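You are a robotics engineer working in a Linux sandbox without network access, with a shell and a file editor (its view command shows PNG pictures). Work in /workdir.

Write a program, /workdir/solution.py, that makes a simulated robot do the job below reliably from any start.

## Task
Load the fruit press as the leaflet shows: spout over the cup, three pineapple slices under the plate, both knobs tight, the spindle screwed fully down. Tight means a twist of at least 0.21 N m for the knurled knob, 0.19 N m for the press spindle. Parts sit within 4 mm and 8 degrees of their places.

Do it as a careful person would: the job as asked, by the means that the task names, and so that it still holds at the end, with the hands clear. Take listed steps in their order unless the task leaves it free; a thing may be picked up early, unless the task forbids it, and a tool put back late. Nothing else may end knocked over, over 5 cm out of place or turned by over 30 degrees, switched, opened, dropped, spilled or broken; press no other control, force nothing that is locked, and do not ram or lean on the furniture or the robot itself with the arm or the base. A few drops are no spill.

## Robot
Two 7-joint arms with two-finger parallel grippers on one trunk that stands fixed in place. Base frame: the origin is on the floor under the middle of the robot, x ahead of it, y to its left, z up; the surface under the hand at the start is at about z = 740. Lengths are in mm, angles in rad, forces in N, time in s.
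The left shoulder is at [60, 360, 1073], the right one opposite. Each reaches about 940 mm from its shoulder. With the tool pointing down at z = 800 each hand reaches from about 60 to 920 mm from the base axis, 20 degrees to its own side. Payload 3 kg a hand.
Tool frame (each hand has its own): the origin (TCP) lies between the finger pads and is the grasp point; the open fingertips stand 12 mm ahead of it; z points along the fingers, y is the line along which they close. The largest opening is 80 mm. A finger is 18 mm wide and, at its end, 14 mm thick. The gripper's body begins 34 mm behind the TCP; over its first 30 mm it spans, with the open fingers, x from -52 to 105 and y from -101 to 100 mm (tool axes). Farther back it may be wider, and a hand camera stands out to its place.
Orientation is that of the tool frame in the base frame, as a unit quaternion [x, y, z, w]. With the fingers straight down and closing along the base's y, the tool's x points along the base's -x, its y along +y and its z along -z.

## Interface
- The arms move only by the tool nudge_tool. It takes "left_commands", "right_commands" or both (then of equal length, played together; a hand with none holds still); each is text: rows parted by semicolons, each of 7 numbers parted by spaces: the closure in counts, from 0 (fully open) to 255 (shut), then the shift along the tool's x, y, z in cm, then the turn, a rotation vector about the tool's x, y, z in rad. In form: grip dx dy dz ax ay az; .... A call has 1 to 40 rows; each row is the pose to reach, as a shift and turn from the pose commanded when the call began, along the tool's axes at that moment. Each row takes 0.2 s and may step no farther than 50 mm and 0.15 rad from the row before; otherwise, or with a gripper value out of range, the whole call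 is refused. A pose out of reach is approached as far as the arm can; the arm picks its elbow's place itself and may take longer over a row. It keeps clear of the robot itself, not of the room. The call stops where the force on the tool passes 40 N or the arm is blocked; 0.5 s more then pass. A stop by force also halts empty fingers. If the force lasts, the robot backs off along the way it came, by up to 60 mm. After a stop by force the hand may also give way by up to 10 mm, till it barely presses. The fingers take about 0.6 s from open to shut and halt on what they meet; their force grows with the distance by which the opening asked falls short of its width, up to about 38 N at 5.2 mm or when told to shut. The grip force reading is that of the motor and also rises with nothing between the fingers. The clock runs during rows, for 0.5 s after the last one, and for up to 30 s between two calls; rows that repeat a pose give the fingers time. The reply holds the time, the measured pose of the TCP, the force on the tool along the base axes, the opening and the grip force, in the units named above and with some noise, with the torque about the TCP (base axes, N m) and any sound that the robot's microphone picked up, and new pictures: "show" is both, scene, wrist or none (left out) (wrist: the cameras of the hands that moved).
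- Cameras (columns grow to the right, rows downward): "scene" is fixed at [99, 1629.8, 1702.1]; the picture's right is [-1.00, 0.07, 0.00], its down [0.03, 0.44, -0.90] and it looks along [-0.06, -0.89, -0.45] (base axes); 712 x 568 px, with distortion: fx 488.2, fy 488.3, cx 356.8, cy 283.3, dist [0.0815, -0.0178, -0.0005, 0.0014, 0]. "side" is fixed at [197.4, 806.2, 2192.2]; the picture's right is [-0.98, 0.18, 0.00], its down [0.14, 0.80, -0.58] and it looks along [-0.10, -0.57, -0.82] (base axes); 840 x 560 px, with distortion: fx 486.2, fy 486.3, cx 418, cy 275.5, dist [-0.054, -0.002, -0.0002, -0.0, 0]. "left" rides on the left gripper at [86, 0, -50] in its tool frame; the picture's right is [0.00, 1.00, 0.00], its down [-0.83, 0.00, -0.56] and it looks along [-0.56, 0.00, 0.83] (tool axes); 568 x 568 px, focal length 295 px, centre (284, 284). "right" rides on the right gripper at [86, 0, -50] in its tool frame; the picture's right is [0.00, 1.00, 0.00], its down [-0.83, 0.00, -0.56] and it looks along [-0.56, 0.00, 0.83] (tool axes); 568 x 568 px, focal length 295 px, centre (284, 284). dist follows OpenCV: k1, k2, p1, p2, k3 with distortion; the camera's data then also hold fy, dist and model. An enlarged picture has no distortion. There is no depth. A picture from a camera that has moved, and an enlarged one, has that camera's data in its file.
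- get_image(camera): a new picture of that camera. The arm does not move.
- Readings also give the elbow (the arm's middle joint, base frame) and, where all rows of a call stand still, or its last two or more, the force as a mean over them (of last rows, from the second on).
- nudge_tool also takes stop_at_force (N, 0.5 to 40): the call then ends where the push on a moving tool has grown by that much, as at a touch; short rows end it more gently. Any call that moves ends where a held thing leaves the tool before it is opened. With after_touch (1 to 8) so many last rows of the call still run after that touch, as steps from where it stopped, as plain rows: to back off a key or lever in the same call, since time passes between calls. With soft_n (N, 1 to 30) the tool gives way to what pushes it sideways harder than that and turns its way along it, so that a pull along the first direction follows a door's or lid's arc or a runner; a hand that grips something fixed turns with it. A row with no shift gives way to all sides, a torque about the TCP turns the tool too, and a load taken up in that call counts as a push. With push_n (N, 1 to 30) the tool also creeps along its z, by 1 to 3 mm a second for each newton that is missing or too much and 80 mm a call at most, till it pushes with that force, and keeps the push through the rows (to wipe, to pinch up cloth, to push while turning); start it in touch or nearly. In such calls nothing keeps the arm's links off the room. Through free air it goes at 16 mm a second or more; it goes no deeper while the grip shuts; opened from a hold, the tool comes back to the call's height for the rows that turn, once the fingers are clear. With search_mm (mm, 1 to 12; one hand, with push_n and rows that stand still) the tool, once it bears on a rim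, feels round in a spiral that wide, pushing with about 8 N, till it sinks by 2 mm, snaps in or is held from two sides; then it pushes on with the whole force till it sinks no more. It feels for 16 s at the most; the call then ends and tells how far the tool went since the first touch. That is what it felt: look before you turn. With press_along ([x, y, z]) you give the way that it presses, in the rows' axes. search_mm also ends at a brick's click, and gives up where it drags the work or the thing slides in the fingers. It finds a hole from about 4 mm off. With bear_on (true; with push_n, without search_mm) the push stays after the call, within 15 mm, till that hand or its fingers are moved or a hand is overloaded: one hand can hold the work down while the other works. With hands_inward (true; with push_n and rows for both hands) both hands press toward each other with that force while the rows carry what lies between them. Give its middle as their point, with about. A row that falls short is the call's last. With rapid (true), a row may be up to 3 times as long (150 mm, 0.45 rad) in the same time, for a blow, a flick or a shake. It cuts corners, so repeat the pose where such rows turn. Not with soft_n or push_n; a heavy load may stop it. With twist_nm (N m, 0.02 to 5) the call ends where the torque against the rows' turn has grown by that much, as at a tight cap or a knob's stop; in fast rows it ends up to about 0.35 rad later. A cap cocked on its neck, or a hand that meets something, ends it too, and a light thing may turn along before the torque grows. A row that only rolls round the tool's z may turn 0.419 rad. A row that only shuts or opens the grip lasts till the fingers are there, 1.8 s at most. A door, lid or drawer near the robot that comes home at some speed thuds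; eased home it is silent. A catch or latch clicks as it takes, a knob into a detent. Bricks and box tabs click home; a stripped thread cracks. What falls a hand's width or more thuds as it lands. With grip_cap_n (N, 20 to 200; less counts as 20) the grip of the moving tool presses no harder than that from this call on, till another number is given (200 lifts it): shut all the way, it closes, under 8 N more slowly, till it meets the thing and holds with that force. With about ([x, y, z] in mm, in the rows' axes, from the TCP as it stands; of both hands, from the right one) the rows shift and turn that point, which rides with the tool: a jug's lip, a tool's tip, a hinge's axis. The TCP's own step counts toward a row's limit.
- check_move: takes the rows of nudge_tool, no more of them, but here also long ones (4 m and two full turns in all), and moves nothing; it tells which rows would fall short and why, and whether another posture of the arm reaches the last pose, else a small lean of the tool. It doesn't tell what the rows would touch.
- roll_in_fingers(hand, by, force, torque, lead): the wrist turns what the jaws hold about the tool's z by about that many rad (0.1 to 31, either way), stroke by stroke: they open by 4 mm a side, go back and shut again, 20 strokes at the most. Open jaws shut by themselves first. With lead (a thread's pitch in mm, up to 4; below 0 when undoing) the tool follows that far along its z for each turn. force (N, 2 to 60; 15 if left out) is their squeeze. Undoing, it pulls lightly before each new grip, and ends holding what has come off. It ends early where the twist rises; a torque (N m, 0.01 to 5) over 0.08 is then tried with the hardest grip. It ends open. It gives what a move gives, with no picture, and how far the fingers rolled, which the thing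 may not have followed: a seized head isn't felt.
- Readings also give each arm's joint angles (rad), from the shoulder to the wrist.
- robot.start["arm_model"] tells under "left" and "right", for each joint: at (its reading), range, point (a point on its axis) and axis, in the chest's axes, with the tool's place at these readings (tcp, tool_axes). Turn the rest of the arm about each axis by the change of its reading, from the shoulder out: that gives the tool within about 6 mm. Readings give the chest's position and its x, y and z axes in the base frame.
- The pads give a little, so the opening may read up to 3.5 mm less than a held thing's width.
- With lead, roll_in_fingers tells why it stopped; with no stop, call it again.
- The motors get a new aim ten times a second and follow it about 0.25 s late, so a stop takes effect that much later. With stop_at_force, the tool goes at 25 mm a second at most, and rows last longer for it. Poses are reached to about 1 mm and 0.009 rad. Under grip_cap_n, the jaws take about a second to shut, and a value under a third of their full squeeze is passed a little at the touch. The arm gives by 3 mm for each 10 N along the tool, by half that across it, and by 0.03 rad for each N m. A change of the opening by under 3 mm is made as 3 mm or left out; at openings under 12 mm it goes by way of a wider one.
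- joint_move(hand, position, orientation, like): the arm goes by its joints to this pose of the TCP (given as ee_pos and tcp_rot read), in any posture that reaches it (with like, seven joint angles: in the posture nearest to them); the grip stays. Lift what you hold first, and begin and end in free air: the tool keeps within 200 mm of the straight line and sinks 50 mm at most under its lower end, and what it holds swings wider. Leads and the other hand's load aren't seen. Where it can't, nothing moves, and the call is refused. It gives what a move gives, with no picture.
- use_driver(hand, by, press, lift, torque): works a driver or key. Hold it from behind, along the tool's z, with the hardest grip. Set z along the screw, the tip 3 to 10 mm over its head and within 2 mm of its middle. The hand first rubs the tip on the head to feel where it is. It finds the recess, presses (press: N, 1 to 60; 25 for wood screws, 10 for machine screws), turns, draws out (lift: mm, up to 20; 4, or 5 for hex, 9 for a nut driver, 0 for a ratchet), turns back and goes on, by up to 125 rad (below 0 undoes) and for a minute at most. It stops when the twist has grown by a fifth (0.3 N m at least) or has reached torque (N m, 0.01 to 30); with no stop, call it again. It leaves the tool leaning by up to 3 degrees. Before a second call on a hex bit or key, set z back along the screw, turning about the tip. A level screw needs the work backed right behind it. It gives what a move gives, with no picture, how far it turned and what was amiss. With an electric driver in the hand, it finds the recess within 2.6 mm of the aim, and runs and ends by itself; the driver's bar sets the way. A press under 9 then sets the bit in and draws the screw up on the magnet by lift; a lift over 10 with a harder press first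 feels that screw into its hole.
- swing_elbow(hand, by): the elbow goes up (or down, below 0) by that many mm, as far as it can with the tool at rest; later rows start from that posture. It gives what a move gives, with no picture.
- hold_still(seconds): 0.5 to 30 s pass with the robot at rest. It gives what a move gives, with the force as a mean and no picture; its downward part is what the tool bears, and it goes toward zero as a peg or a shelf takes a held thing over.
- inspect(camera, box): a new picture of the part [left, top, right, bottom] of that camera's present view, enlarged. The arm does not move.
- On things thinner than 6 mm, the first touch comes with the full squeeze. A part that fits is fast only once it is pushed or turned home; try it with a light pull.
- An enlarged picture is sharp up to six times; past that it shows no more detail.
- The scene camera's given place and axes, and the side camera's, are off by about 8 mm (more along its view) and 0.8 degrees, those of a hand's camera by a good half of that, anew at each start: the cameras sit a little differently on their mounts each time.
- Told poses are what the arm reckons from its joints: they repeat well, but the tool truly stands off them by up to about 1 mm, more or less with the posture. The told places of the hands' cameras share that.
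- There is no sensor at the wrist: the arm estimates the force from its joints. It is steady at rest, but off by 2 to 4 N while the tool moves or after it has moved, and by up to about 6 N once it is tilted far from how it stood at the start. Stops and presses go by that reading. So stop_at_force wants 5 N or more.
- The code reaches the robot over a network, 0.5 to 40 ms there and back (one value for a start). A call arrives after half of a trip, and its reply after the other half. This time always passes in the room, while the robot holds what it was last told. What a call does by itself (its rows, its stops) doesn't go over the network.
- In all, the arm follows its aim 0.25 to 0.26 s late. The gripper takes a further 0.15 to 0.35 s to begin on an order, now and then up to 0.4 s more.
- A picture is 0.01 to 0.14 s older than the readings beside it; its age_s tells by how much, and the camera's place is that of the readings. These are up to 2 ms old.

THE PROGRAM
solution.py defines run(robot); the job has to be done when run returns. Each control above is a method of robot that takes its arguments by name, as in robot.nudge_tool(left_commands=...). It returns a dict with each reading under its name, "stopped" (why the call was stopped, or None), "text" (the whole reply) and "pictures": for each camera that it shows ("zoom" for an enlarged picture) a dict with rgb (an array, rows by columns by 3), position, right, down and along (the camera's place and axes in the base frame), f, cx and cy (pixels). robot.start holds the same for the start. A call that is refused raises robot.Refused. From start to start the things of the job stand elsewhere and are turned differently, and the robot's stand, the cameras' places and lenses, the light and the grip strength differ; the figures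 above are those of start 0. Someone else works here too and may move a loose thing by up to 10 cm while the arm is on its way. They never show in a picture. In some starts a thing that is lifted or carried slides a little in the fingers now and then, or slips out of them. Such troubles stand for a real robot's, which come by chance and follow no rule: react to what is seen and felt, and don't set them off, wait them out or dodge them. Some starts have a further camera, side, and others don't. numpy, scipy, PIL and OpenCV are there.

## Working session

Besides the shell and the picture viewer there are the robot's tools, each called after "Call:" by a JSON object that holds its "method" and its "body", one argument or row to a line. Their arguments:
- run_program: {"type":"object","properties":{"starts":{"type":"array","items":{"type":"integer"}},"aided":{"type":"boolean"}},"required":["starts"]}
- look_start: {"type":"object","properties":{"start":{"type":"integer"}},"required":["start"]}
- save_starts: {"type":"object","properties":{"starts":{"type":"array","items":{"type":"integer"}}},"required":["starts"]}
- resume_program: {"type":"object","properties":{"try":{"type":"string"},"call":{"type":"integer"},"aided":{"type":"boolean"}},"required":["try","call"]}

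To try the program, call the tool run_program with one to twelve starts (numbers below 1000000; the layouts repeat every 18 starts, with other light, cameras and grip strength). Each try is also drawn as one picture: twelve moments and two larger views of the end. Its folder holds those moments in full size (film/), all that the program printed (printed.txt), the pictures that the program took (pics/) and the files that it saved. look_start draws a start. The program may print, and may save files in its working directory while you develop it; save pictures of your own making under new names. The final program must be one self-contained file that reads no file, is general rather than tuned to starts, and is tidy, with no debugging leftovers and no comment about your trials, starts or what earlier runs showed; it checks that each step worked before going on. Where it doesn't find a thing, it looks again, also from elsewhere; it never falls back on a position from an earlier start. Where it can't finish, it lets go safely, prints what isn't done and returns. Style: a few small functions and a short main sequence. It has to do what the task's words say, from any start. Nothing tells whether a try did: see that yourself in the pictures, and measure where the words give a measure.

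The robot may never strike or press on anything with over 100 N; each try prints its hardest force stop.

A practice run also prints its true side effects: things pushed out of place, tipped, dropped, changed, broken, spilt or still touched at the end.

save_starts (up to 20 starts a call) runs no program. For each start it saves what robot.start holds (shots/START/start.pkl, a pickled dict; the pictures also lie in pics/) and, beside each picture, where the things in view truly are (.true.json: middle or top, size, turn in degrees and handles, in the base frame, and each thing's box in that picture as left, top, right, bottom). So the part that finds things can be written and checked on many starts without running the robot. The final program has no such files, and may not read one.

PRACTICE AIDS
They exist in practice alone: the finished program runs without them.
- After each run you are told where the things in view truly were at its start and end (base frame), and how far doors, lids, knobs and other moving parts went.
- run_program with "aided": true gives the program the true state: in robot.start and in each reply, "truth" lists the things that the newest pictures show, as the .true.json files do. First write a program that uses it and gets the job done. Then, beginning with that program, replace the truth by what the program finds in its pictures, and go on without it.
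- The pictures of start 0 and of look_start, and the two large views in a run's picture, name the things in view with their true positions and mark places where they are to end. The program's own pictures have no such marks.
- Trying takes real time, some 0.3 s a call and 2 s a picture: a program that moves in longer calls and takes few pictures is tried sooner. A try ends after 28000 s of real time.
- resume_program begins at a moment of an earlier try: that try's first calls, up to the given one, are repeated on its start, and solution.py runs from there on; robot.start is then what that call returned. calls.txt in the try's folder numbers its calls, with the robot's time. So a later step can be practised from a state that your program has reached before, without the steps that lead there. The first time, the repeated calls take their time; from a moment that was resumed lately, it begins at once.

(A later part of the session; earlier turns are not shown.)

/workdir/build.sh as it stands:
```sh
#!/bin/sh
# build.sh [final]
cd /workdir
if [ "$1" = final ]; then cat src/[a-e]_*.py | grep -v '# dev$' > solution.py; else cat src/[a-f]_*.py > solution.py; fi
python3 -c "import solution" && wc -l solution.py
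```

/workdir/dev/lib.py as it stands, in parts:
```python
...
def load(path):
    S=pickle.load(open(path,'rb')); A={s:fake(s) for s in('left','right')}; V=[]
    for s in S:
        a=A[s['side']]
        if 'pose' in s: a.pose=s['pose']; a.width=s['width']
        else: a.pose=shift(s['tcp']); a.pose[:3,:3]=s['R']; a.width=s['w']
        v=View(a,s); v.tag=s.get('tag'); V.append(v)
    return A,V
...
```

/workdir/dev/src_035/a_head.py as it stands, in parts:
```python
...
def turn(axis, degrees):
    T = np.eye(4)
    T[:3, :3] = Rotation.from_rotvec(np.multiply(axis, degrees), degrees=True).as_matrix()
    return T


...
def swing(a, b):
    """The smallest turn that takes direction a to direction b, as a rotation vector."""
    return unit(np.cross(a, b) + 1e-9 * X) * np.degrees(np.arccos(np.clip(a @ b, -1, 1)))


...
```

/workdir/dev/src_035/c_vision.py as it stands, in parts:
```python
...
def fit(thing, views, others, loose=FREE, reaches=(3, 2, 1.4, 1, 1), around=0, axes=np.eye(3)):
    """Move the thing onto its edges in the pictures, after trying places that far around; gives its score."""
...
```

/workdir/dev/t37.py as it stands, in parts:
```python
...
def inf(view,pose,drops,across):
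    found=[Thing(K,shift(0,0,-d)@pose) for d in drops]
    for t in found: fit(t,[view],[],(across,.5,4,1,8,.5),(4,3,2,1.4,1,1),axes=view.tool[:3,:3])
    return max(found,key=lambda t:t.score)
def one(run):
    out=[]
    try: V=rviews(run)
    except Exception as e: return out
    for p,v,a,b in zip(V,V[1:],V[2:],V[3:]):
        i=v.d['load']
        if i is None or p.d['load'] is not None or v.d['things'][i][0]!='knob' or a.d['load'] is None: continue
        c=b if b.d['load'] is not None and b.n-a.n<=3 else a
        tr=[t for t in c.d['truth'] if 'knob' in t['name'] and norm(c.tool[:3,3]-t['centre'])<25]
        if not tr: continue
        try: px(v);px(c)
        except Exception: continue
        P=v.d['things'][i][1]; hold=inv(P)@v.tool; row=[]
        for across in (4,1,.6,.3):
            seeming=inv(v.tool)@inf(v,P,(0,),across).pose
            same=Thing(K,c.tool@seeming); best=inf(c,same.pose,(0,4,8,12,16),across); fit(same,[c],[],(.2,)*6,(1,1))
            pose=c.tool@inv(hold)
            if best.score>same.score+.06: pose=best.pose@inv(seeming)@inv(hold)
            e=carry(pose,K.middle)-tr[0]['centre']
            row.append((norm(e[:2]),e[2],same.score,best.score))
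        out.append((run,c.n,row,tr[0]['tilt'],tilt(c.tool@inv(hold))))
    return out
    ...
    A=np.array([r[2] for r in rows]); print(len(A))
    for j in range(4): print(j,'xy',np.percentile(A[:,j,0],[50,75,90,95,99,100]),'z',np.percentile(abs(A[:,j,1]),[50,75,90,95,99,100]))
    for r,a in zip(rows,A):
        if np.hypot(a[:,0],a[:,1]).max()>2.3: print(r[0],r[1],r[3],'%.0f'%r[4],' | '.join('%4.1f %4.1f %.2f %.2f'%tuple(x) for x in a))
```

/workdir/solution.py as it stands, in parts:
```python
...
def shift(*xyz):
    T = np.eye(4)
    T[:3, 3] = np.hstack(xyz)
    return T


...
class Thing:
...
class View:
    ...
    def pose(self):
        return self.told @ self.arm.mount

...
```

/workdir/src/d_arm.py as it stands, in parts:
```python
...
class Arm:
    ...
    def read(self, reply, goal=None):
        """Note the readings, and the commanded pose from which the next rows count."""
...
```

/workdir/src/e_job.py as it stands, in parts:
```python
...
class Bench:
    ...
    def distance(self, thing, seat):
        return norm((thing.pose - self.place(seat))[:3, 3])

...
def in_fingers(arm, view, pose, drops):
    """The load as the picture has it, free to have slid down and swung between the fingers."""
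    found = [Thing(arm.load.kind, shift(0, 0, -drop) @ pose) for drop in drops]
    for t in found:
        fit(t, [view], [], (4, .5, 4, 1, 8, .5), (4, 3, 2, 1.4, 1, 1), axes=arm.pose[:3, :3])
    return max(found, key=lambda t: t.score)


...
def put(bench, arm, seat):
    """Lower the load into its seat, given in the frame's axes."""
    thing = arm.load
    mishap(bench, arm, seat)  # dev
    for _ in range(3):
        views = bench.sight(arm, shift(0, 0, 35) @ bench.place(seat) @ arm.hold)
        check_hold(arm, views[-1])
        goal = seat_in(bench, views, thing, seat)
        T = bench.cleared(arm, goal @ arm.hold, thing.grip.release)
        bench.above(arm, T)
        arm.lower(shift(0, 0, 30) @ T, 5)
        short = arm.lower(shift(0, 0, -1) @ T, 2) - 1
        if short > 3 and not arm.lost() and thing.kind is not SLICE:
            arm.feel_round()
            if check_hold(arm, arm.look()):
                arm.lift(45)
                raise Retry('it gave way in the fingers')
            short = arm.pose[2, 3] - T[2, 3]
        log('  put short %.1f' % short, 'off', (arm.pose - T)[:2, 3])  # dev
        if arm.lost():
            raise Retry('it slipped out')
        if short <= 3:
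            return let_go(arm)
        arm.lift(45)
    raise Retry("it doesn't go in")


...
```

```bash
cd /workdir/dev; sed -e "s/^K=KNOB/NAME=sys.argv[1]; K=KINDS[NAME]/" -e "s/!='knob'/!=NAME/" -e "s/'knob' in t\['name'\] and norm(c.tool\[:3,3\]-t\['centre'\])<25/NAME in t['name'] and norm(c.tool[:3,3]-t['centre'])<75/" -e "s/for across in (4,1,.6,.3)/for across in (4,1)/" -e "s/range(4)/range(2)/" -e "s/np.hypot(a\[:,0\],a\[:,1\]).max()>2.3/abs(a[0,0]-a[1,0])>1.5/" t37.py > t38.py; for k in spindle crossbar pan cup sleeve plate slice; do echo == $k; OMP_NUM_THREADS=1 timeout 280 python3 t38.py $k; done
```

```text
== spindle
96
0 xy [1.4 2.2 2.8 3.4 5.6 9.5] z [ 1.5  2.3  2.9  3.9 11.  11.6]
1 xy [1.3 2.1 2.8 3.4 5.1 9.5] z [ 1.4  2.1  2.6  3.2  4.9 15.2]
021_start47 668 80 72  5.4 -11.0 0.46 0.59 |  3.6 -2.8 0.34 0.44
022_start41 578 74 72  2.4 -6.6 0.52 0.61 |  0.5 -0.6 0.52 0.55
== crossbar
87
0 xy [ 0.7  1.1  3.5  3.9 19.9 20.3] z [ 0.6  1.   2.4  2.7  4.9 16.4]
1 xy [ 0.7  1.1  3.6  3.9 19.9 20.3] z [ 0.6  1.   2.6  2.8  5.5 16.4]
025_start63 919 58 55  1.5  2.0 0.37 0.67 |  3.7  3.8 0.37 0.63
== pan
74
0 xy [ 1.   2.2  3.1  3.7 11.4 12.5] z [0.5 0.8 2.1 3.2 5.2 7.5]
1 xy [ 0.8  1.1  1.9  2.6 11.4 12.5] z [0.5 0.8 2.5 4.3 5.6 7.5]
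020_start29 114 0 0  3.0 -0.4 0.50 0.60 |  1.0  0.2 0.50 0.60
023_start53 118 0 0  2.1 -0.4 0.53 0.59 |  0.4  0.5 0.47 0.54
023_start54 129 0 0  2.4  0.2 0.36 0.50 |  0.7  0.2 0.36 0.43
023_start55 120 4 0  2.9 -1.3 0.18 0.46 |  0.5  2.2 0.22 0.38
024_start59 237 3 0  2.3  1.3 0.28 0.39 |  0.6 -4.2 0.28 0.38
026_start101 117 0 0  3.2  0.8 0.49 0.57 |  1.2  0.6 0.49 0.49
026_start103 117 4 0  3.3 -2.6 0.11 0.40 |  0.8 -3.8 0.18 0.40
026_start105 362 0 0  3.0 -1.5 0.45 0.52 |  1.0 -0.5 0.47 0.48
029_start110 121 3 0  2.2 -4.3 0.13 0.52 |  0.5 -4.9 0.15 0.52
029_start114 112 0 0  3.9  0.1 0.42 0.53 |  2.1  0.6 0.42 0.51
032_start117 122 5 0  2.8 -3.0 0.06 0.47 |  1.0 -3.8 0.05 0.47
032_start121 118 0 0  2.5 -0.3 0.36 0.51 |  0.3  0.8 0.37 0.51
== cup
84
0 xy [0.9 1.7 3.1 3.4 4.9 5.7] z [0.4 0.7 1.2 1.7 4.3 8.7]
1 xy [0.8 1.4 1.9 2.4 4.9 5.7] z [ 0.4  0.7  1.1  1.6  4.7 10.6]
022_start45 85 0 0  3.0 -0.7 0.67 0.77 |  0.7  0.2 0.68 0.73
023_start52 76 0 0  3.1 -0.5 0.61 0.70 |  1.0  0.1 0.64 0.72
032_start118 82 0 0  3.4 -0.4 0.64 0.79 |  1.6  0.1 0.67 0.77
033_start117 86 1 0  3.4  0.3 0.70 0.79 |  1.2  1.0 0.72 0.77
051_start154 83 0 0  2.5 -0.3 0.67 0.78 |  0.6  0.5 0.67 0.72
== sleeve
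69
0 xy [0.7 1.1 1.8 2.2 2.7 3.1] z [0.3 0.7 1.  1.2 4.  7.5]
1 xy [0.7 1.1 1.7 2.1 2.5 2.5] z [0.3 0.7 1.  1.3 4.1 7.7]
022_start42 148 0 0  2.2 -0.7 0.53 0.60 |  0.6 -0.2 0.53 0.58
== plate
65
0 xy [0.7 0.9 1.2 1.3 2.1 2.8] z [0.6 0.9 1.2 1.3 1.5 1.5]
1 xy [0.7 0.9 1.1 1.3 2.1 2.8] z [0.6 0.9 1.2 1.3 1.5 1.5]
== slice
206
0 xy [0.8 1.2 1.4 1.6 2.4 3.6] z [0.5 0.8 1.3 1.6 2.2 3.5]
1 xy [0.8 1.1 1.4 1.7 3.3 5.3] z [0.5 0.8 1.2 1.6 2.6 4.1]
021_start25 314 4 0  3.6 -3.5 0.59 0.62 |  5.3 -4.1 0.35 0.52
```

```bash
cd /workdir/dev; python3 - <<'EOF'
s=open('t38.py').read()
s=s.replace("for t in found: fit(t,[view],[],(across,.5,4,1,8,.5),(4,3,2,1.4,1,1),axes=view.tool[:3,:3])",
"""axes=view.tool[:3,:3]
    if across<0: across=-across; axes=(turn(swing(view.tool[:3,2],-Z),1)@view.tool)[:3,:3]
    for t in found: fit(t,[view],[],(across,.5,4,1,8,.5),(4,3,2,1.4,1,1),axes=axes)""")
s=s.replace("for across in (4,1)","for across in (4,1,-1)").replace("range(2)","range(3)").replace("abs(a[0,0]-a[1,0])>1.5","abs(a[1,:2]-a[2,:2]).max()>1.2")
open('t39.py','w').write(s)
EOF
for k in knob spindle crossbar pan cup sleeve slice; do echo == $k; OMP_NUM_THREADS=1 timeout 280 python3 t39.py $k; done
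```

```text
== knob
130
0 xy [0.7 1.1 1.6 3.1 7.5 8.7] z [0.4 0.9 1.4 2.1 3.7 8.1]
1 xy [0.6 1.1 1.3 1.5 2.5 3.3] z [0.4 0.8 1.2 1.4 1.6 7. ]
2 xy [0.6 1.1 1.3 1.6 2.5 3.3] z [0.4 0.9 1.2 1.4 3.1 7. ]
029_start108 548 2 0  0.5 -1.3 0.76 0.77 |  0.5 -1.3 0.71 0.74 |  0.0  0.4 0.72 0.78
029_start112 1335 21 20  0.7  0.3 0.61 0.65 |  0.7  0.3 0.59 0.64 |  1.0 -3.5 0.59 0.65
== spindle
96
0 xy [1.4 2.2 2.8 3.4 5.6 9.5] z [ 1.5  2.3  2.9  3.9 11.  11.6]
1 xy [1.3 2.1 2.8 3.4 5.1 9.5] z [ 1.4  2.1  2.6  3.2  4.9 15.2]
2 xy [1.3 2.1 2.8 3.2 5.1 9.3] z [1.3 2.1 2.5 3.  4.6 8.3]
021_start16 667 158 180  9.5 -11.6 0.32 0.43 |  9.5 -15.2 0.21 0.35 |  9.3 -8.3 0.27 0.42
033_start119 627 73 72  1.6 -1.4 0.52 0.56 |  1.6 -1.4 0.50 0.55 |  1.0  0.3 0.50 0.56
== crossbar
87
0 xy [ 0.7  1.1  3.5  3.9 19.9 20.3] z [ 0.6  1.   2.4  2.7  4.9 16.4]
1 xy [ 0.7  1.1  3.6  3.9 19.9 20.3] z [ 0.6  1.   2.6  2.8  5.5 16.4]
2 xy [ 0.7  1.1  3.6  3.9 19.9 20.3] z [ 0.6  1.   2.6  2.8  6.1 16.4]
== pan
74
0 xy [ 1.   2.2  3.1  3.7 11.4 12.5] z [0.5 0.8 2.1 3.2 5.2 7.5]
1 xy [ 0.8  1.1  1.9  2.6 11.4 12.5] z [0.5 0.8 2.5 4.3 5.6 7.5]
2 xy [ 0.8  1.1  2.   2.7 11.4 12.5] z [0.5 0.8 2.2 4.  5.7 7.5]
024_start59 237 3 0  2.3  1.3 0.28 0.39 |  0.6 -4.2 0.28 0.38 |  0.8  2.2 0.28 0.37
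== cup
84
0 xy [0.9 1.7 3.1 3.4 4.9 5.7] z [0.4 0.7 1.2 1.7 4.3 8.7]
1 xy [0.8 1.4 1.9 2.4 4.9 5.7] z [ 0.4  0.7  1.1  1.6  4.7 10.6]
2 xy [0.8 1.3 1.8 2.2 4.9 5.7] z [0.4 0.7 1.1 1.6 2.8 3.4]
026_start105 254 177 0  0.8 -8.7 0.20 0.33 |  1.1 -10.6 0.20 0.32 |  1.0 -2.6 0.19 0.39
026_start107 79 0 0  2.7 -1.7 0.68 0.75 |  1.5 -1.2 0.68 0.74 |  0.2 -0.6 0.68 0.73
== sleeve
69
0 xy [0.7 1.1 1.8 2.2 2.7 3.1] z [0.3 0.7 1.  1.2 4.  7.5]
1 xy [0.7 1.1 1.7 2.1 2.5 2.5] z [0.3 0.7 1.  1.3 4.1 7.7]
2 xy [0.7 1.1 1.7 2.  2.5 2.5] z [0.3 0.7 1.  1.4 4.1 7.7]
== slice
206
0 xy [0.8 1.2 1.4 1.6 2.4 3.6] z [0.5 0.8 1.3 1.6 2.2 3.5]
1 xy [0.8 1.1 1.4 1.7 3.3 5.3] z [0.5 0.8 1.2 1.6 2.6 4.1]
2 xy [0.8 1.1 1.4 1.7 3.2 5.3] z [0.5 0.8 1.2 1.6 2.6 4.1]
```

```bash
cd /workdir; python3 - <<'EOF'
p='src/e_job.py'; s=open(p).read()
a='''    """The load as the picture has it, free to have slid down and swung between the fingers."""
    found = [Thing(arm.load.kind, shift(0, 0, -drop) @ pose) for drop in drops]
    for t in found:
        fit(t, [view], [], (4, .5, 4, 1, 8, .5), (4, 3, 2, 1.4, 1, 1), axes=arm.pose[:3, :3])
'''
b='''    """The load as the picture has it, free to have slid down and swung between the fingers. It is hardly let move
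    sideways, as one picture tells little about its distance."""
    found = [Thing(arm.load.kind, shift(0, 0, -drop) @ pose) for drop in drops]
    plumb = turn(swing(arm.pose[:3, 2], -Z), 1) @ arm.pose
    for t in found:
        fit(t, [view], [], (1, .5, 4, 1, 8, .5), (4, 3, 2, 1.4, 1, 1), axes=plumb[:3, :3])
'''
assert s.count(a)==1; open(p,'w').write(s.replace(a,b))
EOF
./build.sh final; cp solution.py dev/final_052.py; diff dev/final_047.py solution.py; awk 'length>120' solution.py | wc -l; python3 -c "import solution"
```

```text
1491 solution.py
1214c1214,1215
<     """The load as the picture has it, free to have slid down and swung between the fingers."""
---
>     """The load as the picture has it, free to have slid down and swung between the fingers. It is hardly let move
>     sideways, as one picture tells little about its distance."""
1215a1217
>     plumb = turn(swing(arm.pose[:3, 2], -Z), 1) @ arm.pose
1217c1219
<         fit(t, [view], [], (4, .5, 4, 1, 8, .5), (4, 3, 2, 1.4, 1, 1), axes=arm.pose[:3, :3])
---
>         fit(t, [view], [], (1, .5, 4, 1, 8, .5), (4, 3, 2, 1.4, 1, 1), axes=plumb[:3, :3])
0
```

Call:
{"method": "run_program", "body": {
  "starts": [154,156,157,158,159,160,161]
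}}

```text
start 154: the program ran to its end; ended at 1475 s after 586 calls; force stops 0; side effects: none; picture: runs/052_start154/film.png
truly, at the start (base frame, mm): fruit press frame middle [667.0, -108.0, 829.0], turned -83.0 degrees; juice cup middle [677.0, 331.0, 760.0], turned -55.0 degrees; spouted juice pan middle [700.0, 105.0, 755.0], turned -90.0 degrees; perforated sleeve middle [738.0, 213.0, 779.0], turned -90.0 degrees; pineapple slice middle [584.0, 168.0, 752.0], turned 5.0 degrees; pineapple slice middle [478.0, 154.0, 748.0], turned -93.0 degrees; pineapple slice middle [591.0, 77.0, 752.0], turned 10.0 degrees; press plate middle [502.0, -347.0, 751.0], turned -4.0 degrees; press crossbar middle [650.0, -355.0, 770.0], turned -90.0 degrees; knurled knob middle [754.0, -260.0, 759.0], turned -163.0 degrees; knurled knob middle [578.0, -350.0, 759.0], turned 107.0 degrees; press spindle middle [809.0, -347.0, 757.0], turned 2.0 degrees; press parts board middle [650.0, -355.0, 765.0], turned -90.0 degrees; red press tray middle [663.0, 163.0, 745.0], turned -90.0 degrees; fruit press leaflet middle [922.0, -159.0, 873.0], turned -88.0 degrees
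truly, at the end (base frame, mm): fruit press frame middle [667.0, -108.0, 829.0], turned -83.0 degrees; juice cup middle [606.0, -115.0, 772.0], turned -26.0 degrees; spouted juice pan middle [683.0, -107.0, 807.0], turned -83.0 degrees; perforated sleeve middle [697.0, -105.0, 835.0], turned -86.0 degrees; pineapple slice middle [696.0, -106.0, 829.0], turned 14.0 degrees; pineapple slice middle [697.0, -104.0, 846.0], turned -118.0 degrees; pineapple slice middle [698.0, -105.0, 812.0], turned -7.0 degrees; press plate middle [698.0, -106.0, 866.0], turned 9.0 degrees; press crossbar middle [698.0, -105.0, 902.0], turned -83.0 degrees; knurled knob middle [689.0, -37.0, 915.0], turned -171.0 degrees; knurled knob middle [705.0, -172.0, 915.0], turned 116.0 degrees; press spindle middle [698.0, -105.0, 924.0], turned -11.0 degrees; press parts board middle [650.0, -355.0, 765.0], turned -90.0 degrees

start 156: the program ran to its end; ended at 1432 s after 612 calls; force stops 0; side effects: none; picture: runs/052_start156/film.png
truly, at the start (base frame, mm): fruit press frame middle [587.0, -56.0, 829.0], turned 91.0 degrees; juice cup middle [588.0, 301.0, 764.0], turned -67.0 degrees; spouted juice pan middle [647.0, 157.0, 755.0], turned -90.0 degrees; perforated sleeve middle [685.0, 265.0, 779.0], turned -90.0 degrees; pineapple slice middle [427.0, 336.0, 748.0], turned -46.0 degrees; pineapple slice middle [372.0, 190.0, 748.0], turned -31.0 degrees; pineapple slice middle [522.0, 134.0, 752.0], turned 70.0 degrees; press plate middle [501.0, -323.0, 761.0], turned -43.0 degrees; press crossbar middle [600.0, -305.0, 770.0], turned -90.0 degrees; knurled knob middle [479.0, -195.0, 751.0], turned 38.0 degrees; knurled knob middle [455.0, -425.0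, 749.0], turned -100.0 degrees; press spindle middle [661.0, -235.0, 767.0], turned 154.0 degrees; red press tray middle [610.0, 215.0, 745.0], turned -90.0 degrees; press parts board middle [600.0, -305.0, 765.0], turned -90.0 degrees; fruit press leaflet middle [867.0, -81.0, 873.0], turned -90.0 degrees
truly, at the end (base frame, mm): fruit press frame middle [587.0, -56.0, 829.0], turned 91.0 degrees; juice cup middle [649.0, -55.0, 772.0], turned -23.0 degrees; spouted juice pan middle [571.0, -56.0, 807.0], turned 91.0 degrees; perforated sleeve middle [557.0, -57.0, 835.0], turned -104.0 degrees; pineapple slice middle [557.0, -56.0, 846.0], turned -81.0 degrees; pineapple slice middle [557.0, -57.0, 829.0], turned -57.0 degrees; pineapple slice middle [557.0, -57.0, 812.0], turned 57.0 degrees; press plate middle [558.0, -57.0, 866.0], turned -21.0 degrees; press crossbar middle [557.0, -57.0, 902.0], turned 91.0 degrees; knurled knob middle [558.0, -124.0, 915.0], turned 101.0 degrees; knurled knob middle [555.0, 12.0, 915.0], turned -73.0 degrees; press spindle middle [557.0, -57.0, 924.0], turned 107.0 degrees; press parts board middle [600.0, -305.0, 765.0], turned -90.0 degrees

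start 157: the program ran to its end; ended at 1593 s after 659 calls; force stops 0; side effects: none; picture: runs/052_start157/film.png
truly, at the start (base frame, mm): fruit press frame middle [609.0, -6.0, 829.0], turned -96.0 degrees; juice cup middle [679.0, 363.0, 764.0], turned -85.0 degrees; spouted juice pan middle [714.0, 218.0, 755.0], turned -85.0 degrees; perforated sleeve middle [742.0, 329.0, 779.0], turned -85.0 degrees; pineapple slice middle [589.0, 432.0, 748.0], turned 129.0 degrees; pineapple slice middle [491.0, 272.0, 748.0], turned -56.0 degrees; pineapple slice middle [608.0, 180.0, 752.0], turned 15.0 degrees; press plate middle [484.0, -289.0, 751.0], turned 50.0 degrees; press crossbar middle [632.0, -261.0, 770.0], turned -86.0 degrees; knurled knob middle [559.0, -204.0, 759.0], turned -48.0 degrees; knurled knob middle [556.0, -404.0, 754.0], turned -5.0 degrees; press spindle middle [715.0, -205.0, 762.0], turned 175.0 degrees; press parts board middle [632.0, -261.0, 765.0], turned -86.0 degrees; red press tray middle [672.0, 272.0, 745.0], turned -85.0 degrees; fruit press leaflet middle [925.0, -5.0, 873.0], turned -92.0 degrees
truly, at the end (base frame, mm): fruit press frame middle [608.0, -6.0, 829.0], turned -96.0 degrees; juice cup middle [547.0, 0.0, 772.0], turned -80.0 degrees; spouted juice pan middle [625.0, -8.0, 807.0], turned -96.0 degrees; perforated sleeve middle [638.0, -9.0, 835.0], turned -122.0 degrees; pineapple slice middle [638.0, -10.0, 846.0], turned 105.0 degrees; pineapple slice middle [639.0, -7.0, 829.0], turned -76.0 degrees; pineapple slice middle [639.0, -10.0, 812.0], turned 2.0 degrees; press plate middle [638.0, -9.0, 866.0], turned 84.0 degrees; press crossbar middle [639.0, -9.0, 902.0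], turned -96.0 degrees; knurled knob middle [646.0, 59.0, 915.0], turned -76.0 degrees; knurled knob middle [631.0, -77.0, 915.0], turned -112.0 degrees; press spindle middle [639.0, -9.0, 924.0], turned -117.0 degrees

start 158: the program ran to its end; ended at 1521 s after 670 calls; force stops 0; side effects: none; picture: runs/052_start158/film.png
truly, at the start (base frame, mm): fruit press frame middle [674.0, -93.0, 829.0], turned -97.0 degrees; juice cup middle [698.0, 265.0, 764.0], turned -91.0 degrees; spouted juice pan middle [717.0, 117.0, 755.0], turned -91.0 degrees; perforated sleeve middle [757.0, 224.0, 779.0], turned -91.0 degrees; pineapple slice middle [596.0, 274.0, 752.0], turned 137.0 degrees; pineapple slice middle [414.0, 131.0, 748.0], turned 151.0 degrees; pineapple slice middle [607.0, 91.0, 752.0], turned 9.0 degrees; press plate middle [507.0, -454.0, 751.0], turned 169.0 degrees; press crossbar middle [656.0, -354.0, 770.0], turned -91.0 degrees; knurled knob middle [717.0, -274.0, 759.0], turned -94.0 degrees; knurled knob middle [629.0, -522.0, 749.0], turned 72.0 degrees; press spindle middle [602.0, -258.0, 766.0], turned 50.0 degrees; red press tray middle [681.0, 176.0, 745.0], turned -91.0 degrees; press parts board middle [656.0, -354.0, 765.0], turned -91.0 degrees
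truly, at the end (base frame, mm): fruit press frame middle [674.0, -93.0, 829.0], turned -97.0 degrees; juice cup middle [611.0, -84.0, 772.0], turned -79.0 degrees; spouted juice pan middle [689.0, -95.0, 807.0], turned -98.0 degrees; perforated sleeve middle [704.0, -97.0, 835.0], turned -122.0 degrees; pineapple slice middle [705.0, -97.0, 846.0], turned 143.0 degrees; pineapple slice middle [705.0, -96.0, 829.0], turned 115.0 degrees; pineapple slice middle [703.0, -96.0, 812.0], turned 15.0 degrees; press plate middle [704.0, -97.0, 866.0], turned -152.0 degrees; press crossbar middle [704.0, -97.0, 902.0], turned -98.0 degrees; knurled knob middle [712.0, -29.0, 915.0], turned -108.0 degrees; knurled knob middle [695.0, -164.0, 915.0], turned -144.0 degrees; press spindle middle [704.0, -97.0, 924.0], turned 101.0 degrees; press parts board middle [656.0, -354.0, 765.0], turned -91.0 degrees
slice: the fingers missed it; trying again

start 159: the program ran to its end; ended at 1443 s after 611 calls; force stops 0; side effects: none; picture: runs/052_start159/film.png
truly, at the start (base frame, mm): fruit press frame middle [618.0, -1.0, 829.0], turned -84.0 degrees; juice cup middle [658.0, 420.0, 760.0], turned -115.0 degrees; spouted juice pan middle [669.0, 200.0, 755.0], turned -90.0 degrees; perforated sleeve middle [707.0, 308.0, 779.0], turned -90.0 degrees; pineapple slice middle [560.0, 345.0, 752.0], turned -90.0 degrees; pineapple slice middle [559.0, 259.0, 752.0], turned -40.0 degrees; pineapple slice middle [559.0, 173.0, 752.0], turned 10.0 degrees; press plate middle [461.0, -295.0, 757.0], turned -14.0 degrees; press crossbar middle [600.0, -255.0, 770.0], turned -90.0 degrees; knurled knob middle [538.0, -195.0, 759.0], turned -104.0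 degrees; knurled knob middle [469.0, -411.0, 749.0], turned -124.0 degrees; press spindle middle [692.0, -304.0, 767.0], turned 68.0 degrees; press parts board middle [600.0, -255.0, 765.0], turned -90.0 degrees; fruit press leaflet middle [878.0, -20.0, 873.0], turned -90.0 degrees; red press tray middle [631.0, 258.0, 745.0], turned -90.0 degrees
truly, at the end (base frame, mm): fruit press frame middle [618.0, -1.0, 829.0], turned -84.0 degrees; juice cup middle [556.0, -8.0, 772.0], turned -94.0 degrees; spouted juice pan middle [633.0, 1.0, 807.0], turned -84.0 degrees; perforated sleeve middle [647.0, 2.0, 835.0], turned -102.0 degrees; pineapple slice middle [648.0, 1.0, 846.0], turned -109.0 degrees; pineapple slice middle [648.0, 1.0, 829.0], turned -47.0 degrees; pineapple slice middle [647.0, 2.0, 812.0], turned -4.0 degrees; press plate middle [647.0, 1.0, 866.0], turned 6.0 degrees; press crossbar middle [648.0, 2.0, 902.0], turned -84.0 degrees; knurled knob middle [641.0, 70.0, 915.0], turned -107.0 degrees; knurled knob middle [654.0, -66.0, 915.0], turned -108.0 degrees; press spindle middle [648.0, 2.0, 924.0], turned 117.0 degrees; press parts board middle [600.0, -255.0, 765.0], turned -90.0 degrees

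start 160: the program ran to its end; ended at 1739 s after 796 calls; force stops 0; side effects: none; picture: runs/052_start160/film.png
truly, at the start (base frame, mm): fruit press frame middle [723.0, -53.0, 829.0], turned -93.0 degrees; juice cup middle [766.0, 381.0, 760.0], turned 159.0 degrees; spouted juice pan middle [747.0, 157.0, 755.0], turned -90.0 degrees; perforated sleeve middle [745.0, 278.0, 779.0], turned 14.0 degrees; pineapple slice middle [465.0, 229.0, 748.0], turned 108.0 degrees; pineapple slice middle [548.0, 382.0, 748.0], turned 89.0 degrees; pineapple slice middle [638.0, 129.0, 752.0], turned 10.0 degrees; press plate middle [691.0, -445.0, 757.0], turned 174.0 degrees; press crossbar middle [700.0, -305.0, 770.0], turned -90.0 degrees; knurled knob middle [787.0, -243.0, 759.0], turned -177.0 degrees; knurled knob middle [566.0, -423.0, 749.0], turned -30.0 degrees; press spindle middle [780.0, -371.0, 767.0], turned -26.0 degrees; red press tray middle [710.0, 215.0, 745.0], turned -90.0 degrees; press parts board middle [700.0, -305.0, 765.0], turned -90.0 degrees; fruit press leaflet middle [948.0, -39.0, 873.0], turned -91.0 degrees
truly, at the end (base frame, mm): fruit press frame middle [723.0, -53.0, 829.0], turned -93.0 degrees; juice cup middle [660.0, -49.0, 772.0], turned 137.0 degrees; spouted juice pan middle [739.0, -54.0, 807.0], turned -93.0 degrees; perforated sleeve middle [754.0, -55.0, 835.0], turned 1.0 degrees; pineapple slice middle [754.0, -54.0, 829.0], turned 72.0 degrees; pineapple slice middle [753.0, -55.0, 846.0], turned 87.0 degrees; pineapple slice middle [754.0, -55.0, 812.0], turned 9.0 degrees; press plate middle [755.0, -56.0, 866.0], turned -116.0 degrees; press crossbar middle [753.0, -55.0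, 902.0], turned -93.0 degrees; knurled knob middle [756.0, 13.0, 915.0], turned 167.0 degrees; knurled knob middle [750.0, -123.0, 915.0], turned -40.0 degrees; press spindle middle [753.0, -55.0, 924.0], turned -160.0 degrees
cup: something near it has been moved; trying again
pan: something is in the way; trying again
pan: something is in the way; trying again
pan: something is in the way; trying again

start 161: the program ran to its end; ended at 1560 s after 685 calls; force stops 0; side effects: none; picture: runs/052_start161/film.png
truly, at the start (base frame, mm): fruit press frame middle [701.0, -139.0, 829.0], turned -94.0 degrees; juice cup middle [745.0, 280.0, 760.0], turned -131.0 degrees; spouted juice pan middle [771.0, 69.0, 755.0], turned -85.0 degrees; perforated sleeve middle [798.0, 180.0, 779.0], turned -85.0 degrees; pineapple slice middle [647.0, 116.0, 752.0], turned -175.0 degrees; pineapple slice middle [497.0, 200.0, 748.0], turned 118.0 degrees; pineapple slice middle [665.0, 31.0, 752.0], turned 15.0 degrees; press plate middle [554.0, -521.0, 757.0], turned 41.0 degrees; press crossbar middle [690.0, -403.0, 770.0], turned -89.0 degrees; knurled knob middle [773.0, -354.0, 759.0], turned 25.0 degrees; knurled knob middle [539.0, -423.0, 749.0], turned 161.0 degrees; press spindle middle [773.0, -520.0, 762.0], turned -89.0 degrees; red press tray middle [728.0, 123.0, 745.0], turned -85.0 degrees; press parts board middle [690.0, -403.0, 765.0], turned -89.0 degrees
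truly, at the end (base frame, mm): fruit press frame middle [701.0, -139.0, 829.0], turned -94.0 degrees; juice cup middle [638.0, -135.0, 772.0], turned -102.0 degrees; spouted juice pan middle [717.0, -140.0, 807.0], turned -94.0 degrees; perforated sleeve middle [732.0, -140.0, 835.0], turned -102.0 degrees; pineapple slice middle [730.0, -141.0, 829.0], turned 178.0 degrees; pineapple slice middle [731.0, -141.0, 846.0], turned 91.0 degrees; pineapple slice middle [732.0, -140.0, 812.0], turned 21.0 degrees; press plate middle [733.0, -141.0, 866.0], turned 76.0 degrees; press crossbar middle [732.0, -141.0, 902.0], turned -94.0 degrees; knurled knob middle [735.0, -73.0, 915.0], turned -8.0 degrees; knurled knob middle [727.0, -209.0, 915.0], turned 149.0 degrees; press spindle middle [732.0, -141.0, 924.0], turned -108.0 degrees; press parts board middle [690.0, -403.0, 765.0], turned -89.0 degrees
cup: something near it has been moved; trying again
```

```bash
cd /workdir; cmp solution.py dev/final_052.py && echo same
```

```text
same
```

Call:
{"method": "run_program", "body": {
  "starts": [162,163,164,165,166,167,168,169]
}}

```text
start 162: the program ran to its end; ended at 1703 s after 736 calls; force stops 0; side effects: none; picture: runs/053_start162/film.png
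truly, at the start (base frame, mm): fruit press frame middle [673.0, -36.0, 829.0], turned 1.0 degrees; juice cup middle [725.0, 305.0, 764.0], turned -90.0 degrees; spouted juice pan middle [747.0, 157.0, 755.0], turned -90.0 degrees; perforated sleeve middle [785.0, 265.0, 779.0], turned -90.0 degrees; pineapple slice middle [638.0, 301.0, 752.0], turned -90.0 degrees; pineapple slice middle [502.0, 183.0, 748.0], turned -27.0 degrees; pineapple slice middle [629.0, 161.0, 752.0], turned -163.0 degrees; press plate middle [555.0, -463.0, 757.0], turned 93.0 degrees; press crossbar middle [703.0, -350.0, 770.0], turned -97.0 degrees; knurled knob middle [815.0, -441.0, 754.0], turned -20.0 degrees; knurled knob middle [597.0, -399.0, 759.0], turned 88.0 degrees; press spindle middle [631.0, -241.0, 765.0], turned 100.0 degrees; red press tray middle [710.0, 215.0, 745.0], turned -90.0 degrees; press parts board middle [703.0, -350.0, 765.0], turned -97.0 degrees
truly, at the end (base frame, mm): fruit press frame middle [673.0, -36.0, 829.0], turned 1.0 degrees; juice cup middle [674.0, -98.0, 772.0], turned -125.0 degrees; spouted juice pan middle [673.0, -20.0, 807.0], turned 2.0 degrees; perforated sleeve middle [673.0, -6.0, 835.0], turned -95.0 degrees; pineapple slice middle [673.0, -6.0, 846.0], turned -79.0 degrees; pineapple slice middle [673.0, -6.0, 829.0], turned 4.0 degrees; pineapple slice middle [672.0, -5.0, 812.0], turned -145.0 degrees; press plate middle [675.0, -6.0, 866.0], turned 114.0 degrees; press crossbar middle [672.0, -6.0, 902.0], turned 2.0 degrees; knurled knob middle [741.0, -4.0, 915.0], turned 144.0 degrees; knurled knob middle [605.0, -7.0, 915.0], turned 106.0 degrees; press spindle middle [672.0, -6.0, 924.0], turned -103.0 degrees
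slice: it is not where it was; trying again
knob: stopped in row 4 (right hand): the held thing left the tool; the commanded pose is now the measured one; trying again

start 163: the program ran to its end; ended at 1459 s after 642 calls; force stops 0; side effects: none; picture: runs/053_start163/film.png
truly, at the start (base frame, mm): fruit press frame middle [648.0, -180.0, 829.0], turned -90.0 degrees; juice cup middle [675.0, 155.0, 764.0], turned -90.0 degrees; spouted juice pan middle [698.0, 7.0, 755.0], turned -90.0 degrees; perforated sleeve middle [735.0, 115.0, 779.0], turned -90.0 degrees; pineapple slice middle [526.0, 223.0, 748.0], turned -50.0 degrees; pineapple slice middle [412.0, 38.0, 748.0], turned 127.0 degrees; pineapple slice middle [588.0, -21.0, 752.0], turned 10.0 degrees; press plate middle [570.0, -614.0, 751.0], turned -47.0 degrees; press crossbar middle [659.0, -459.0, 770.0], turned -93.0 degrees; knurled knob middle [563.0, -362.0, 759.0], turned -146.0 degrees; knurled knob middle [503.0, -511.0, 749.0], turned 116.0 degrees; press spindle middle [760.0, -358.0, 764.0], turned 45.0 degrees; red press tray middle [660.0, 65.0, 745.0], turned -90.0 degrees; press parts board middle [659.0, -459.0, 765.0], turned -93.0 degrees
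truly, at the end (base frame, mm): fruit press frame middle [648.0, -180.0, 829.0], turned -90.0 degrees; juice cup middle [587.0, -181.0, 772.0], turned -57.0 degrees; spouted juice pan middle [663.0, -180.0, 807.0], turned -90.0 degrees; perforated sleeve middle [678.0, -180.0, 835.0], turned -105.0 degrees; pineapple slice middle [678.0, -180.0, 846.0], turned -65.0 degrees; pineapple slice middle [678.0, -179.0, 829.0], turned 75.0 degrees; pineapple slice middle [678.0, -182.0, 812.0], turned -12.0 degrees; press plate middle [677.0, -181.0, 866.0], turned -7.0 degrees; press crossbar middle [679.0, -180.0, 902.0], turned -90.0 degrees; knurled knob middle [678.0, -112.0, 915.0], turned -151.0 degrees; knurled knob middle [678.0, -248.0, 915.0], turned 143.0 degrees; press spindle middle [679.0, -180.0, 924.0], turned -129.0 degrees; press parts board middle [659.0, -459.0, 765.0], turned -93.0 degrees
slice: it is not where it was; trying again

start 164: the program ran to its end; ended at 1539 s after 664 calls; force stops 0; side effects: none; picture: runs/053_start164/film.png
truly, at the start (base frame, mm): fruit press frame middle [642.0, -113.0, 829.0], turned -92.0 degrees; juice cup middle [736.0, 322.0, 760.0], turned 62.0 degrees; spouted juice pan middle [698.0, 93.0, 755.0], turned -92.0 degrees; perforated sleeve middle [739.0, 200.0, 779.0], turned -92.0 degrees; pineapple slice middle [593.0, 241.0, 752.0], turned -92.0 degrees; pineapple slice middle [518.0, 276.0, 748.0], turned -103.0 degrees; pineapple slice middle [587.0, 69.0, 752.0], turned 8.0 degrees; press plate middle [510.0, -442.0, 751.0], turned 168.0 degrees; press crossbar middle [652.0, -366.0, 770.0], turned -82.0 degrees; knurled knob middle [738.0, -493.0, 754.0], turned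 17.0 degrees; knurled knob middle [591.0, -396.0, 759.0], turned -16.0 degrees; press spindle middle [746.0, -390.0, 762.0], turned 111.0 degrees; press parts board middle [652.0, -366.0, 765.0], turned -82.0 degrees; red press tray middle [662.0, 152.0, 745.0], turned -92.0 degrees
truly, at the end (base frame, mm): fruit press frame middle [642.0, -113.0, 829.0], turned -92.0 degrees; juice cup middle [581.0, -111.0, 772.0], turned 73.0 degrees; spouted juice pan middle [658.0, -114.0, 807.0], turned -92.0 degrees; perforated sleeve middle [673.0, -115.0, 835.0], turned -100.0 degrees; pineapple slice middle [673.0, -116.0, 829.0], turned -92.0 degrees; pineapple slice middle [673.0, -114.0, 846.0], turned -92.0 degrees; pineapple slice middle [674.0, -115.0, 812.0], turned 2.0 degrees; press plate middle [673.0, -115.0, 866.0], turned -154.0 degrees; press crossbar middle [673.0, -114.0, 902.0], turned -92.0 degrees; knurled knob middle [670.0, -182.0, 915.0], turned 24.0 degrees; knurled knob middle [675.0, -46.0, 915.0], turned -13.0 degrees; press spindle middle [673.0, -114.0, 924.0], turned -128.0 degrees; press parts board middle [652.0, -366.0, 765.0], turned -82.0 degrees

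start 165: the program ran to its end; ended at 1445 s after 591 calls; force stops 0; side effects: none; picture: runs/053_start165/film.png
truly, at the start (base frame, mm): fruit press frame middle [670.0, -56.0, 829.0], turned -89.0 degrees; juice cup middle [697.0, 383.0, 760.0], turned -47.0 degrees; spouted juice pan middle [697.0, 157.0, 755.0], turned -90.0 degrees; perforated sleeve middle [735.0, 265.0, 779.0], turned -90.0 degrees; pineapple slice middle [525.0, 375.0, 748.0], turned 171.0 degrees; pineapple slice middle [448.0, 231.0, 748.0], turned 8.0 degrees; pineapple slice middle [573.0, 127.0, 752.0], turned -24.0 degrees; press plate middle [503.0, -438.0, 751.0], turned 92.0 degrees; press crossbar middle [654.0, -302.0, 770.0], turned -89.0 degrees; knurled knob middle [566.0, -197.0, 759.0], turned -83.0 degrees; knurled knob middle [576.0, -354.0, 759.0], turned -124.0 degrees; press spindle middle [602.0, -262.0, 767.0], turned 32.0 degrees; press parts board middle [654.0, -302.0, 765.0], turned -89.0 degrees; red press tray middle [660.0, 215.0, 745.0], turned -90.0 degrees
truly, at the end (base frame, mm): fruit press frame middle [670.0, -56.0, 829.0], turned -90.0 degrees; juice cup middle [608.0, -57.0, 772.0], turned -27.0 degrees; spouted juice pan middle [685.0, -56.0, 807.0], turned -90.0 degrees; perforated sleeve middle [700.0, -57.0, 835.0], turned -100.0 degrees; pineapple slice middle [701.0, -57.0, 846.0], turned 166.0 degrees; pineapple slice middle [701.0, -56.0, 829.0], turned -19.0 degrees; pineapple slice middle [701.0, -57.0, 812.0], turned -40.0 degrees; press plate middle [701.0, -57.0, 866.0], turned 124.0 degrees; press crossbar middle [701.0, -55.0, 902.0], turned -90.0 degrees; knurled knob middle [700.0, 12.0,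 915.0], turned -114.0 degrees; knurled knob middle [701.0, -124.0, 915.0], turned -132.0 degrees; press spindle middle [701.0, -55.0, 924.0], turned -92.0 degrees; press parts board middle [654.0, -302.0, 765.0], turned -89.0 degrees

start 166: the program ran to its end; ended at 1501 s after 673 calls; force stops 0; side effects: none; picture: runs/053_start166/film.png
truly, at the start (base frame, mm): fruit press frame middle [598.0, -50.0, 829.0], turned -91.0 degrees; juice cup middle [721.0, 377.0, 760.0], turned 75.0 degrees; spouted juice pan middle [662.0, 140.0, 755.0], turned -89.0 degrees; perforated sleeve middle [697.0, 248.0, 779.0], turned -89.0 degrees; pineapple slice middle [549.0, 281.0, 752.0], turned -89.0 degrees; pineapple slice middle [392.0, 233.0, 748.0], turned 16.0 degrees; pineapple slice middle [553.0, 109.0, 752.0], turned 11.0 degrees; press plate middle [460.0, -340.0, 757.0], turned 38.0 degrees; press crossbar middle [596.0, -314.0, 770.0], turned -86.0 degrees; knurled knob middle [721.0, -321.0, 749.0], turned 27.0 degrees; knurled knob middle [471.0, -441.0, 754.0], turned -80.0 degrees; press spindle middle [672.0, -234.0, 767.0], turned -118.0 degrees; press parts board middle [596.0, -314.0, 765.0], turned -86.0 degrees; red press tray middle [623.0, 197.0, 745.0], turned -89.0 degrees
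truly, at the end (base frame, mm): fruit press frame middle [598.0, -50.0, 829.0], turned -91.0 degrees; juice cup middle [536.0, -50.0, 772.0], turned 86.0 degrees; spouted juice pan middle [615.0, -51.0, 807.0], turned -91.0 degrees; perforated sleeve middle [629.0, -50.0, 835.0], turned -111.0 degrees; pineapple slice middle [628.0, -50.0, 829.0], turned -108.0 degrees; pineapple slice middle [627.0, -51.0, 846.0], turned -17.0 degrees; pineapple slice middle [628.0, -50.0, 812.0], turned -10.0 degrees; press plate middle [629.0, -50.0, 866.0], turned 91.0 degrees; press crossbar middle [628.0, -51.0, 902.0], turned -91.0 degrees; knurled knob middle [630.0, 17.0, 915.0], turned 135.0 degrees; knurled knob middle [627.0, -119.0, 915.0], turned -65.0 degrees; press spindle middle [628.0, -51.0, 924.0], turned -136.0 degrees; press parts board middle [596.0, -314.0, 765.0], turned -86.0 degrees
slice: the fingers missed it; trying again

start 167: the program ran to its end; ended at 1530 s after 660 calls; force stops 0; side effects: none; picture: runs/053_start167/film.png
truly, at the start (base frame, mm): fruit press frame middle [601.0, -215.0, 829.0], turned -93.0 degrees; juice cup middle [603.0, 140.0, 764.0], turned 179.0 degrees; spouted juice pan middle [646.0, -17.0, 755.0], turned -94.0 degrees; perforated sleeve middle [692.0, 87.0, 779.0], turned -94.0 degrees; pineapple slice middle [502.0, 232.0, 748.0], turned -31.0 degrees; pineapple slice middle [541.0, 49.0, 752.0], turned -44.0 degrees; pineapple slice middle [535.0, -37.0, 752.0], turned 6.0 degrees; press plate middle [470.0, -519.0, 757.0], turned -88.0 degrees; press crossbar middle [607.0, -470.0, 770.0], turned -89.0 degrees; knurled knob middle [725.0, -380.0, 753.0], turned 144.0 degrees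; knurled knob middle [555.0, -585.0, 759.0], turned -128.0 degrees; press spindle middle [701.0, -537.0, 767.0], turned 63.0 degrees; red press tray middle [613.0, 43.0, 745.0], turned -94.0 degrees; press parts board middle [607.0, -470.0, 765.0], turned -89.0 degrees
truly, at the end (base frame, mm): fruit press frame middle [601.0, -215.0, 829.0], turned -93.0 degrees; juice cup middle [539.0, -212.0, 772.0], turned 172.0 degrees; spouted juice pan middle [617.0, -216.0, 807.0], turned -93.0 degrees; perforated sleeve middle [632.0, -216.0, 835.0], turned -88.0 degrees; pineapple slice middle [631.0, -216.0, 846.0], turned -42.0 degrees; pineapple slice middle [631.0, -215.0, 829.0], turned -75.0 degrees; pineapple slice middle [633.0, -215.0, 812.0], turned -19.0 degrees; press plate middle [632.0, -216.0, 866.0], turned -62.0 degrees; press crossbar middle [631.0, -216.0, 902.0], turned -93.0 degrees; knurled knob middle [634.0, -149.0, 915.0], turned -130.0 degrees; knurled knob middle [628.0, -284.0, 915.0], turned -108.0 degrees; press spindle middle [631.0, -216.0, 924.0], turned 146.0 degrees; press parts board middle [607.0, -470.0, 765.0], turned -89.0 degrees

start 168: the program ran to its end; ended at 1439 s after 617 calls; force stops 0; side effects: none; picture: runs/053_start168/film.png
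truly, at the start (base frame, mm): fruit press frame middle [717.0, -3.0, 829.0], turned 174.0 degrees; juice cup middle [703.0, 332.0, 764.0], turned -157.0 degrees; spouted juice pan middle [756.0, 204.0, 755.0], turned -91.0 degrees; perforated sleeve middle [770.0, 435.0, 775.0], turned 59.0 degrees; pineapple slice middle [546.0, 274.0, 748.0], turned -171.0 degrees; pineapple slice middle [545.0, 397.0, 748.0], turned -158.0 degrees; pineapple slice middle [633.0, 171.0, 752.0], turned 143.0 degrees; press plate middle [609.0, -287.0, 761.0], turned 87.0 degrees; press crossbar middle [700.0, -255.0, 770.0], turned -90.0 degrees; knurled knob middle [784.0, -327.0, 759.0], turned -142.0 degrees; knurled knob middle [675.0, -385.0, 751.0], turned 49.0 degrees; press spindle middle [807.0, -220.0, 762.0], turned -81.0 degrees; press parts board middle [700.0, -255.0, 765.0], turned -90.0 degrees; red press tray middle [720.0, 263.0, 745.0], turned -91.0 degrees
truly, at the end (base frame, mm): fruit press frame middle [717.0, -3.0, 829.0], turned 174.0 degrees; juice cup middle [724.0, 59.0, 772.0], turned -155.0 degrees; spouted juice pan middle [715.0, -18.0, 807.0], turned 174.0 degrees; perforated sleeve middle [714.0, -33.0, 835.0], turned 45.0 degrees; pineapple slice middle [714.0, -34.0, 829.0], turned -170.0 degrees; pineapple slice middle [715.0, -32.0, 846.0], turned -172.0 degrees; pineapple slice middle [716.0, -34.0, 812.0], turned 154.0 degrees; press plate middle [715.0, -33.0, 866.0], turned 89.0 degrees; press crossbar middle [715.0, -33.0, 902.0], turned 174.0 degrees; knurled knob middle [782.0, -39.0, 915.0], turned -158.0 degrees; knurled knob middle [646.0, -26.0, 915.0], turned 60.0 degrees; press spindle middle [715.0, -33.0, 924.0], turned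 -100.0 degrees

start 169: the program ran to its end; ended at 1511 s after 755 calls; force stops 0; side effects: none; picture: runs/053_start169/film.png
truly, at the start (base frame, mm): fruit press frame middle [632.0, -151.0, 829.0], turned 90.0 degrees; juice cup middle [682.0, 189.0, 764.0], turned -89.0 degrees; spouted juice pan middle [707.0, 41.0, 755.0], turned -89.0 degrees; perforated sleeve middle [743.0, 150.0, 779.0], turned -89.0 degrees; pineapple slice middle [439.0, 136.0, 748.0], turned 165.0 degrees; pineapple slice middle [596.0, 98.0, 752.0], turned -39.0 degrees; pineapple slice middle [598.0, 12.0, 752.0], turned 11.0 degrees; press plate middle [573.0, -398.0, 761.0], turned 131.0 degrees; press crossbar middle [664.0, -403.0, 770.0], turned -93.0 degrees; knurled knob middle [755.0, -333.0, 759.0], turned -55.0 degrees; knurled knob middle [568.0, -541.0, 749.0], turned -28.0 degrees; press spindle middle [795.0, -454.0, 762.0], turned 24.0 degrees; press parts board middle [664.0, -403.0, 765.0], turned -93.0 degrees; red press tray middle [668.0, 99.0, 745.0], turned -89.0 degrees
truly, at the end (base frame, mm): fruit press frame middle [632.0, -151.0, 829.0], turned 90.0 degrees; juice cup middle [694.0, -150.0, 772.0], turned 54.0 degrees; spouted juice pan middle [617.0, -151.0, 807.0], turned 90.0 degrees; perforated sleeve middle [602.0, -151.0, 835.0], turned -108.0 degrees; pineapple slice middle [603.0, -151.0, 846.0], turned 124.0 degrees; pineapple slice middle [601.0, -150.0, 829.0], turned -51.0 degrees; pineapple slice middle [602.0, -152.0, 812.0], turned -51.0 degrees; press plate middle [602.0, -152.0, 866.0], turned 155.0 degrees; press crossbar middle [603.0, -151.0, 902.0], turned 90.0 degrees; knurled knob middle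 [602.0, -219.0, 915.0], turned -63.0 degrees; knurled knob middle [602.0, -83.0, 915.0], turned -40.0 degrees; press spindle middle [918.0, -412.0, 757.0], turned 55.0 degrees; press parts board middle [664.0, -403.0, 765.0], turned -93.0 degrees
plate: stopped in row 4 (right hand): the held thing left the tool; the commanded pose is now the measured one; trying again
spindle: stopped in row 3 (right hand): the held thing left the tool; the commanded pose is now the measured one; trying again
Stopped: there is no way to take the spindle. Not done: spindle.
```

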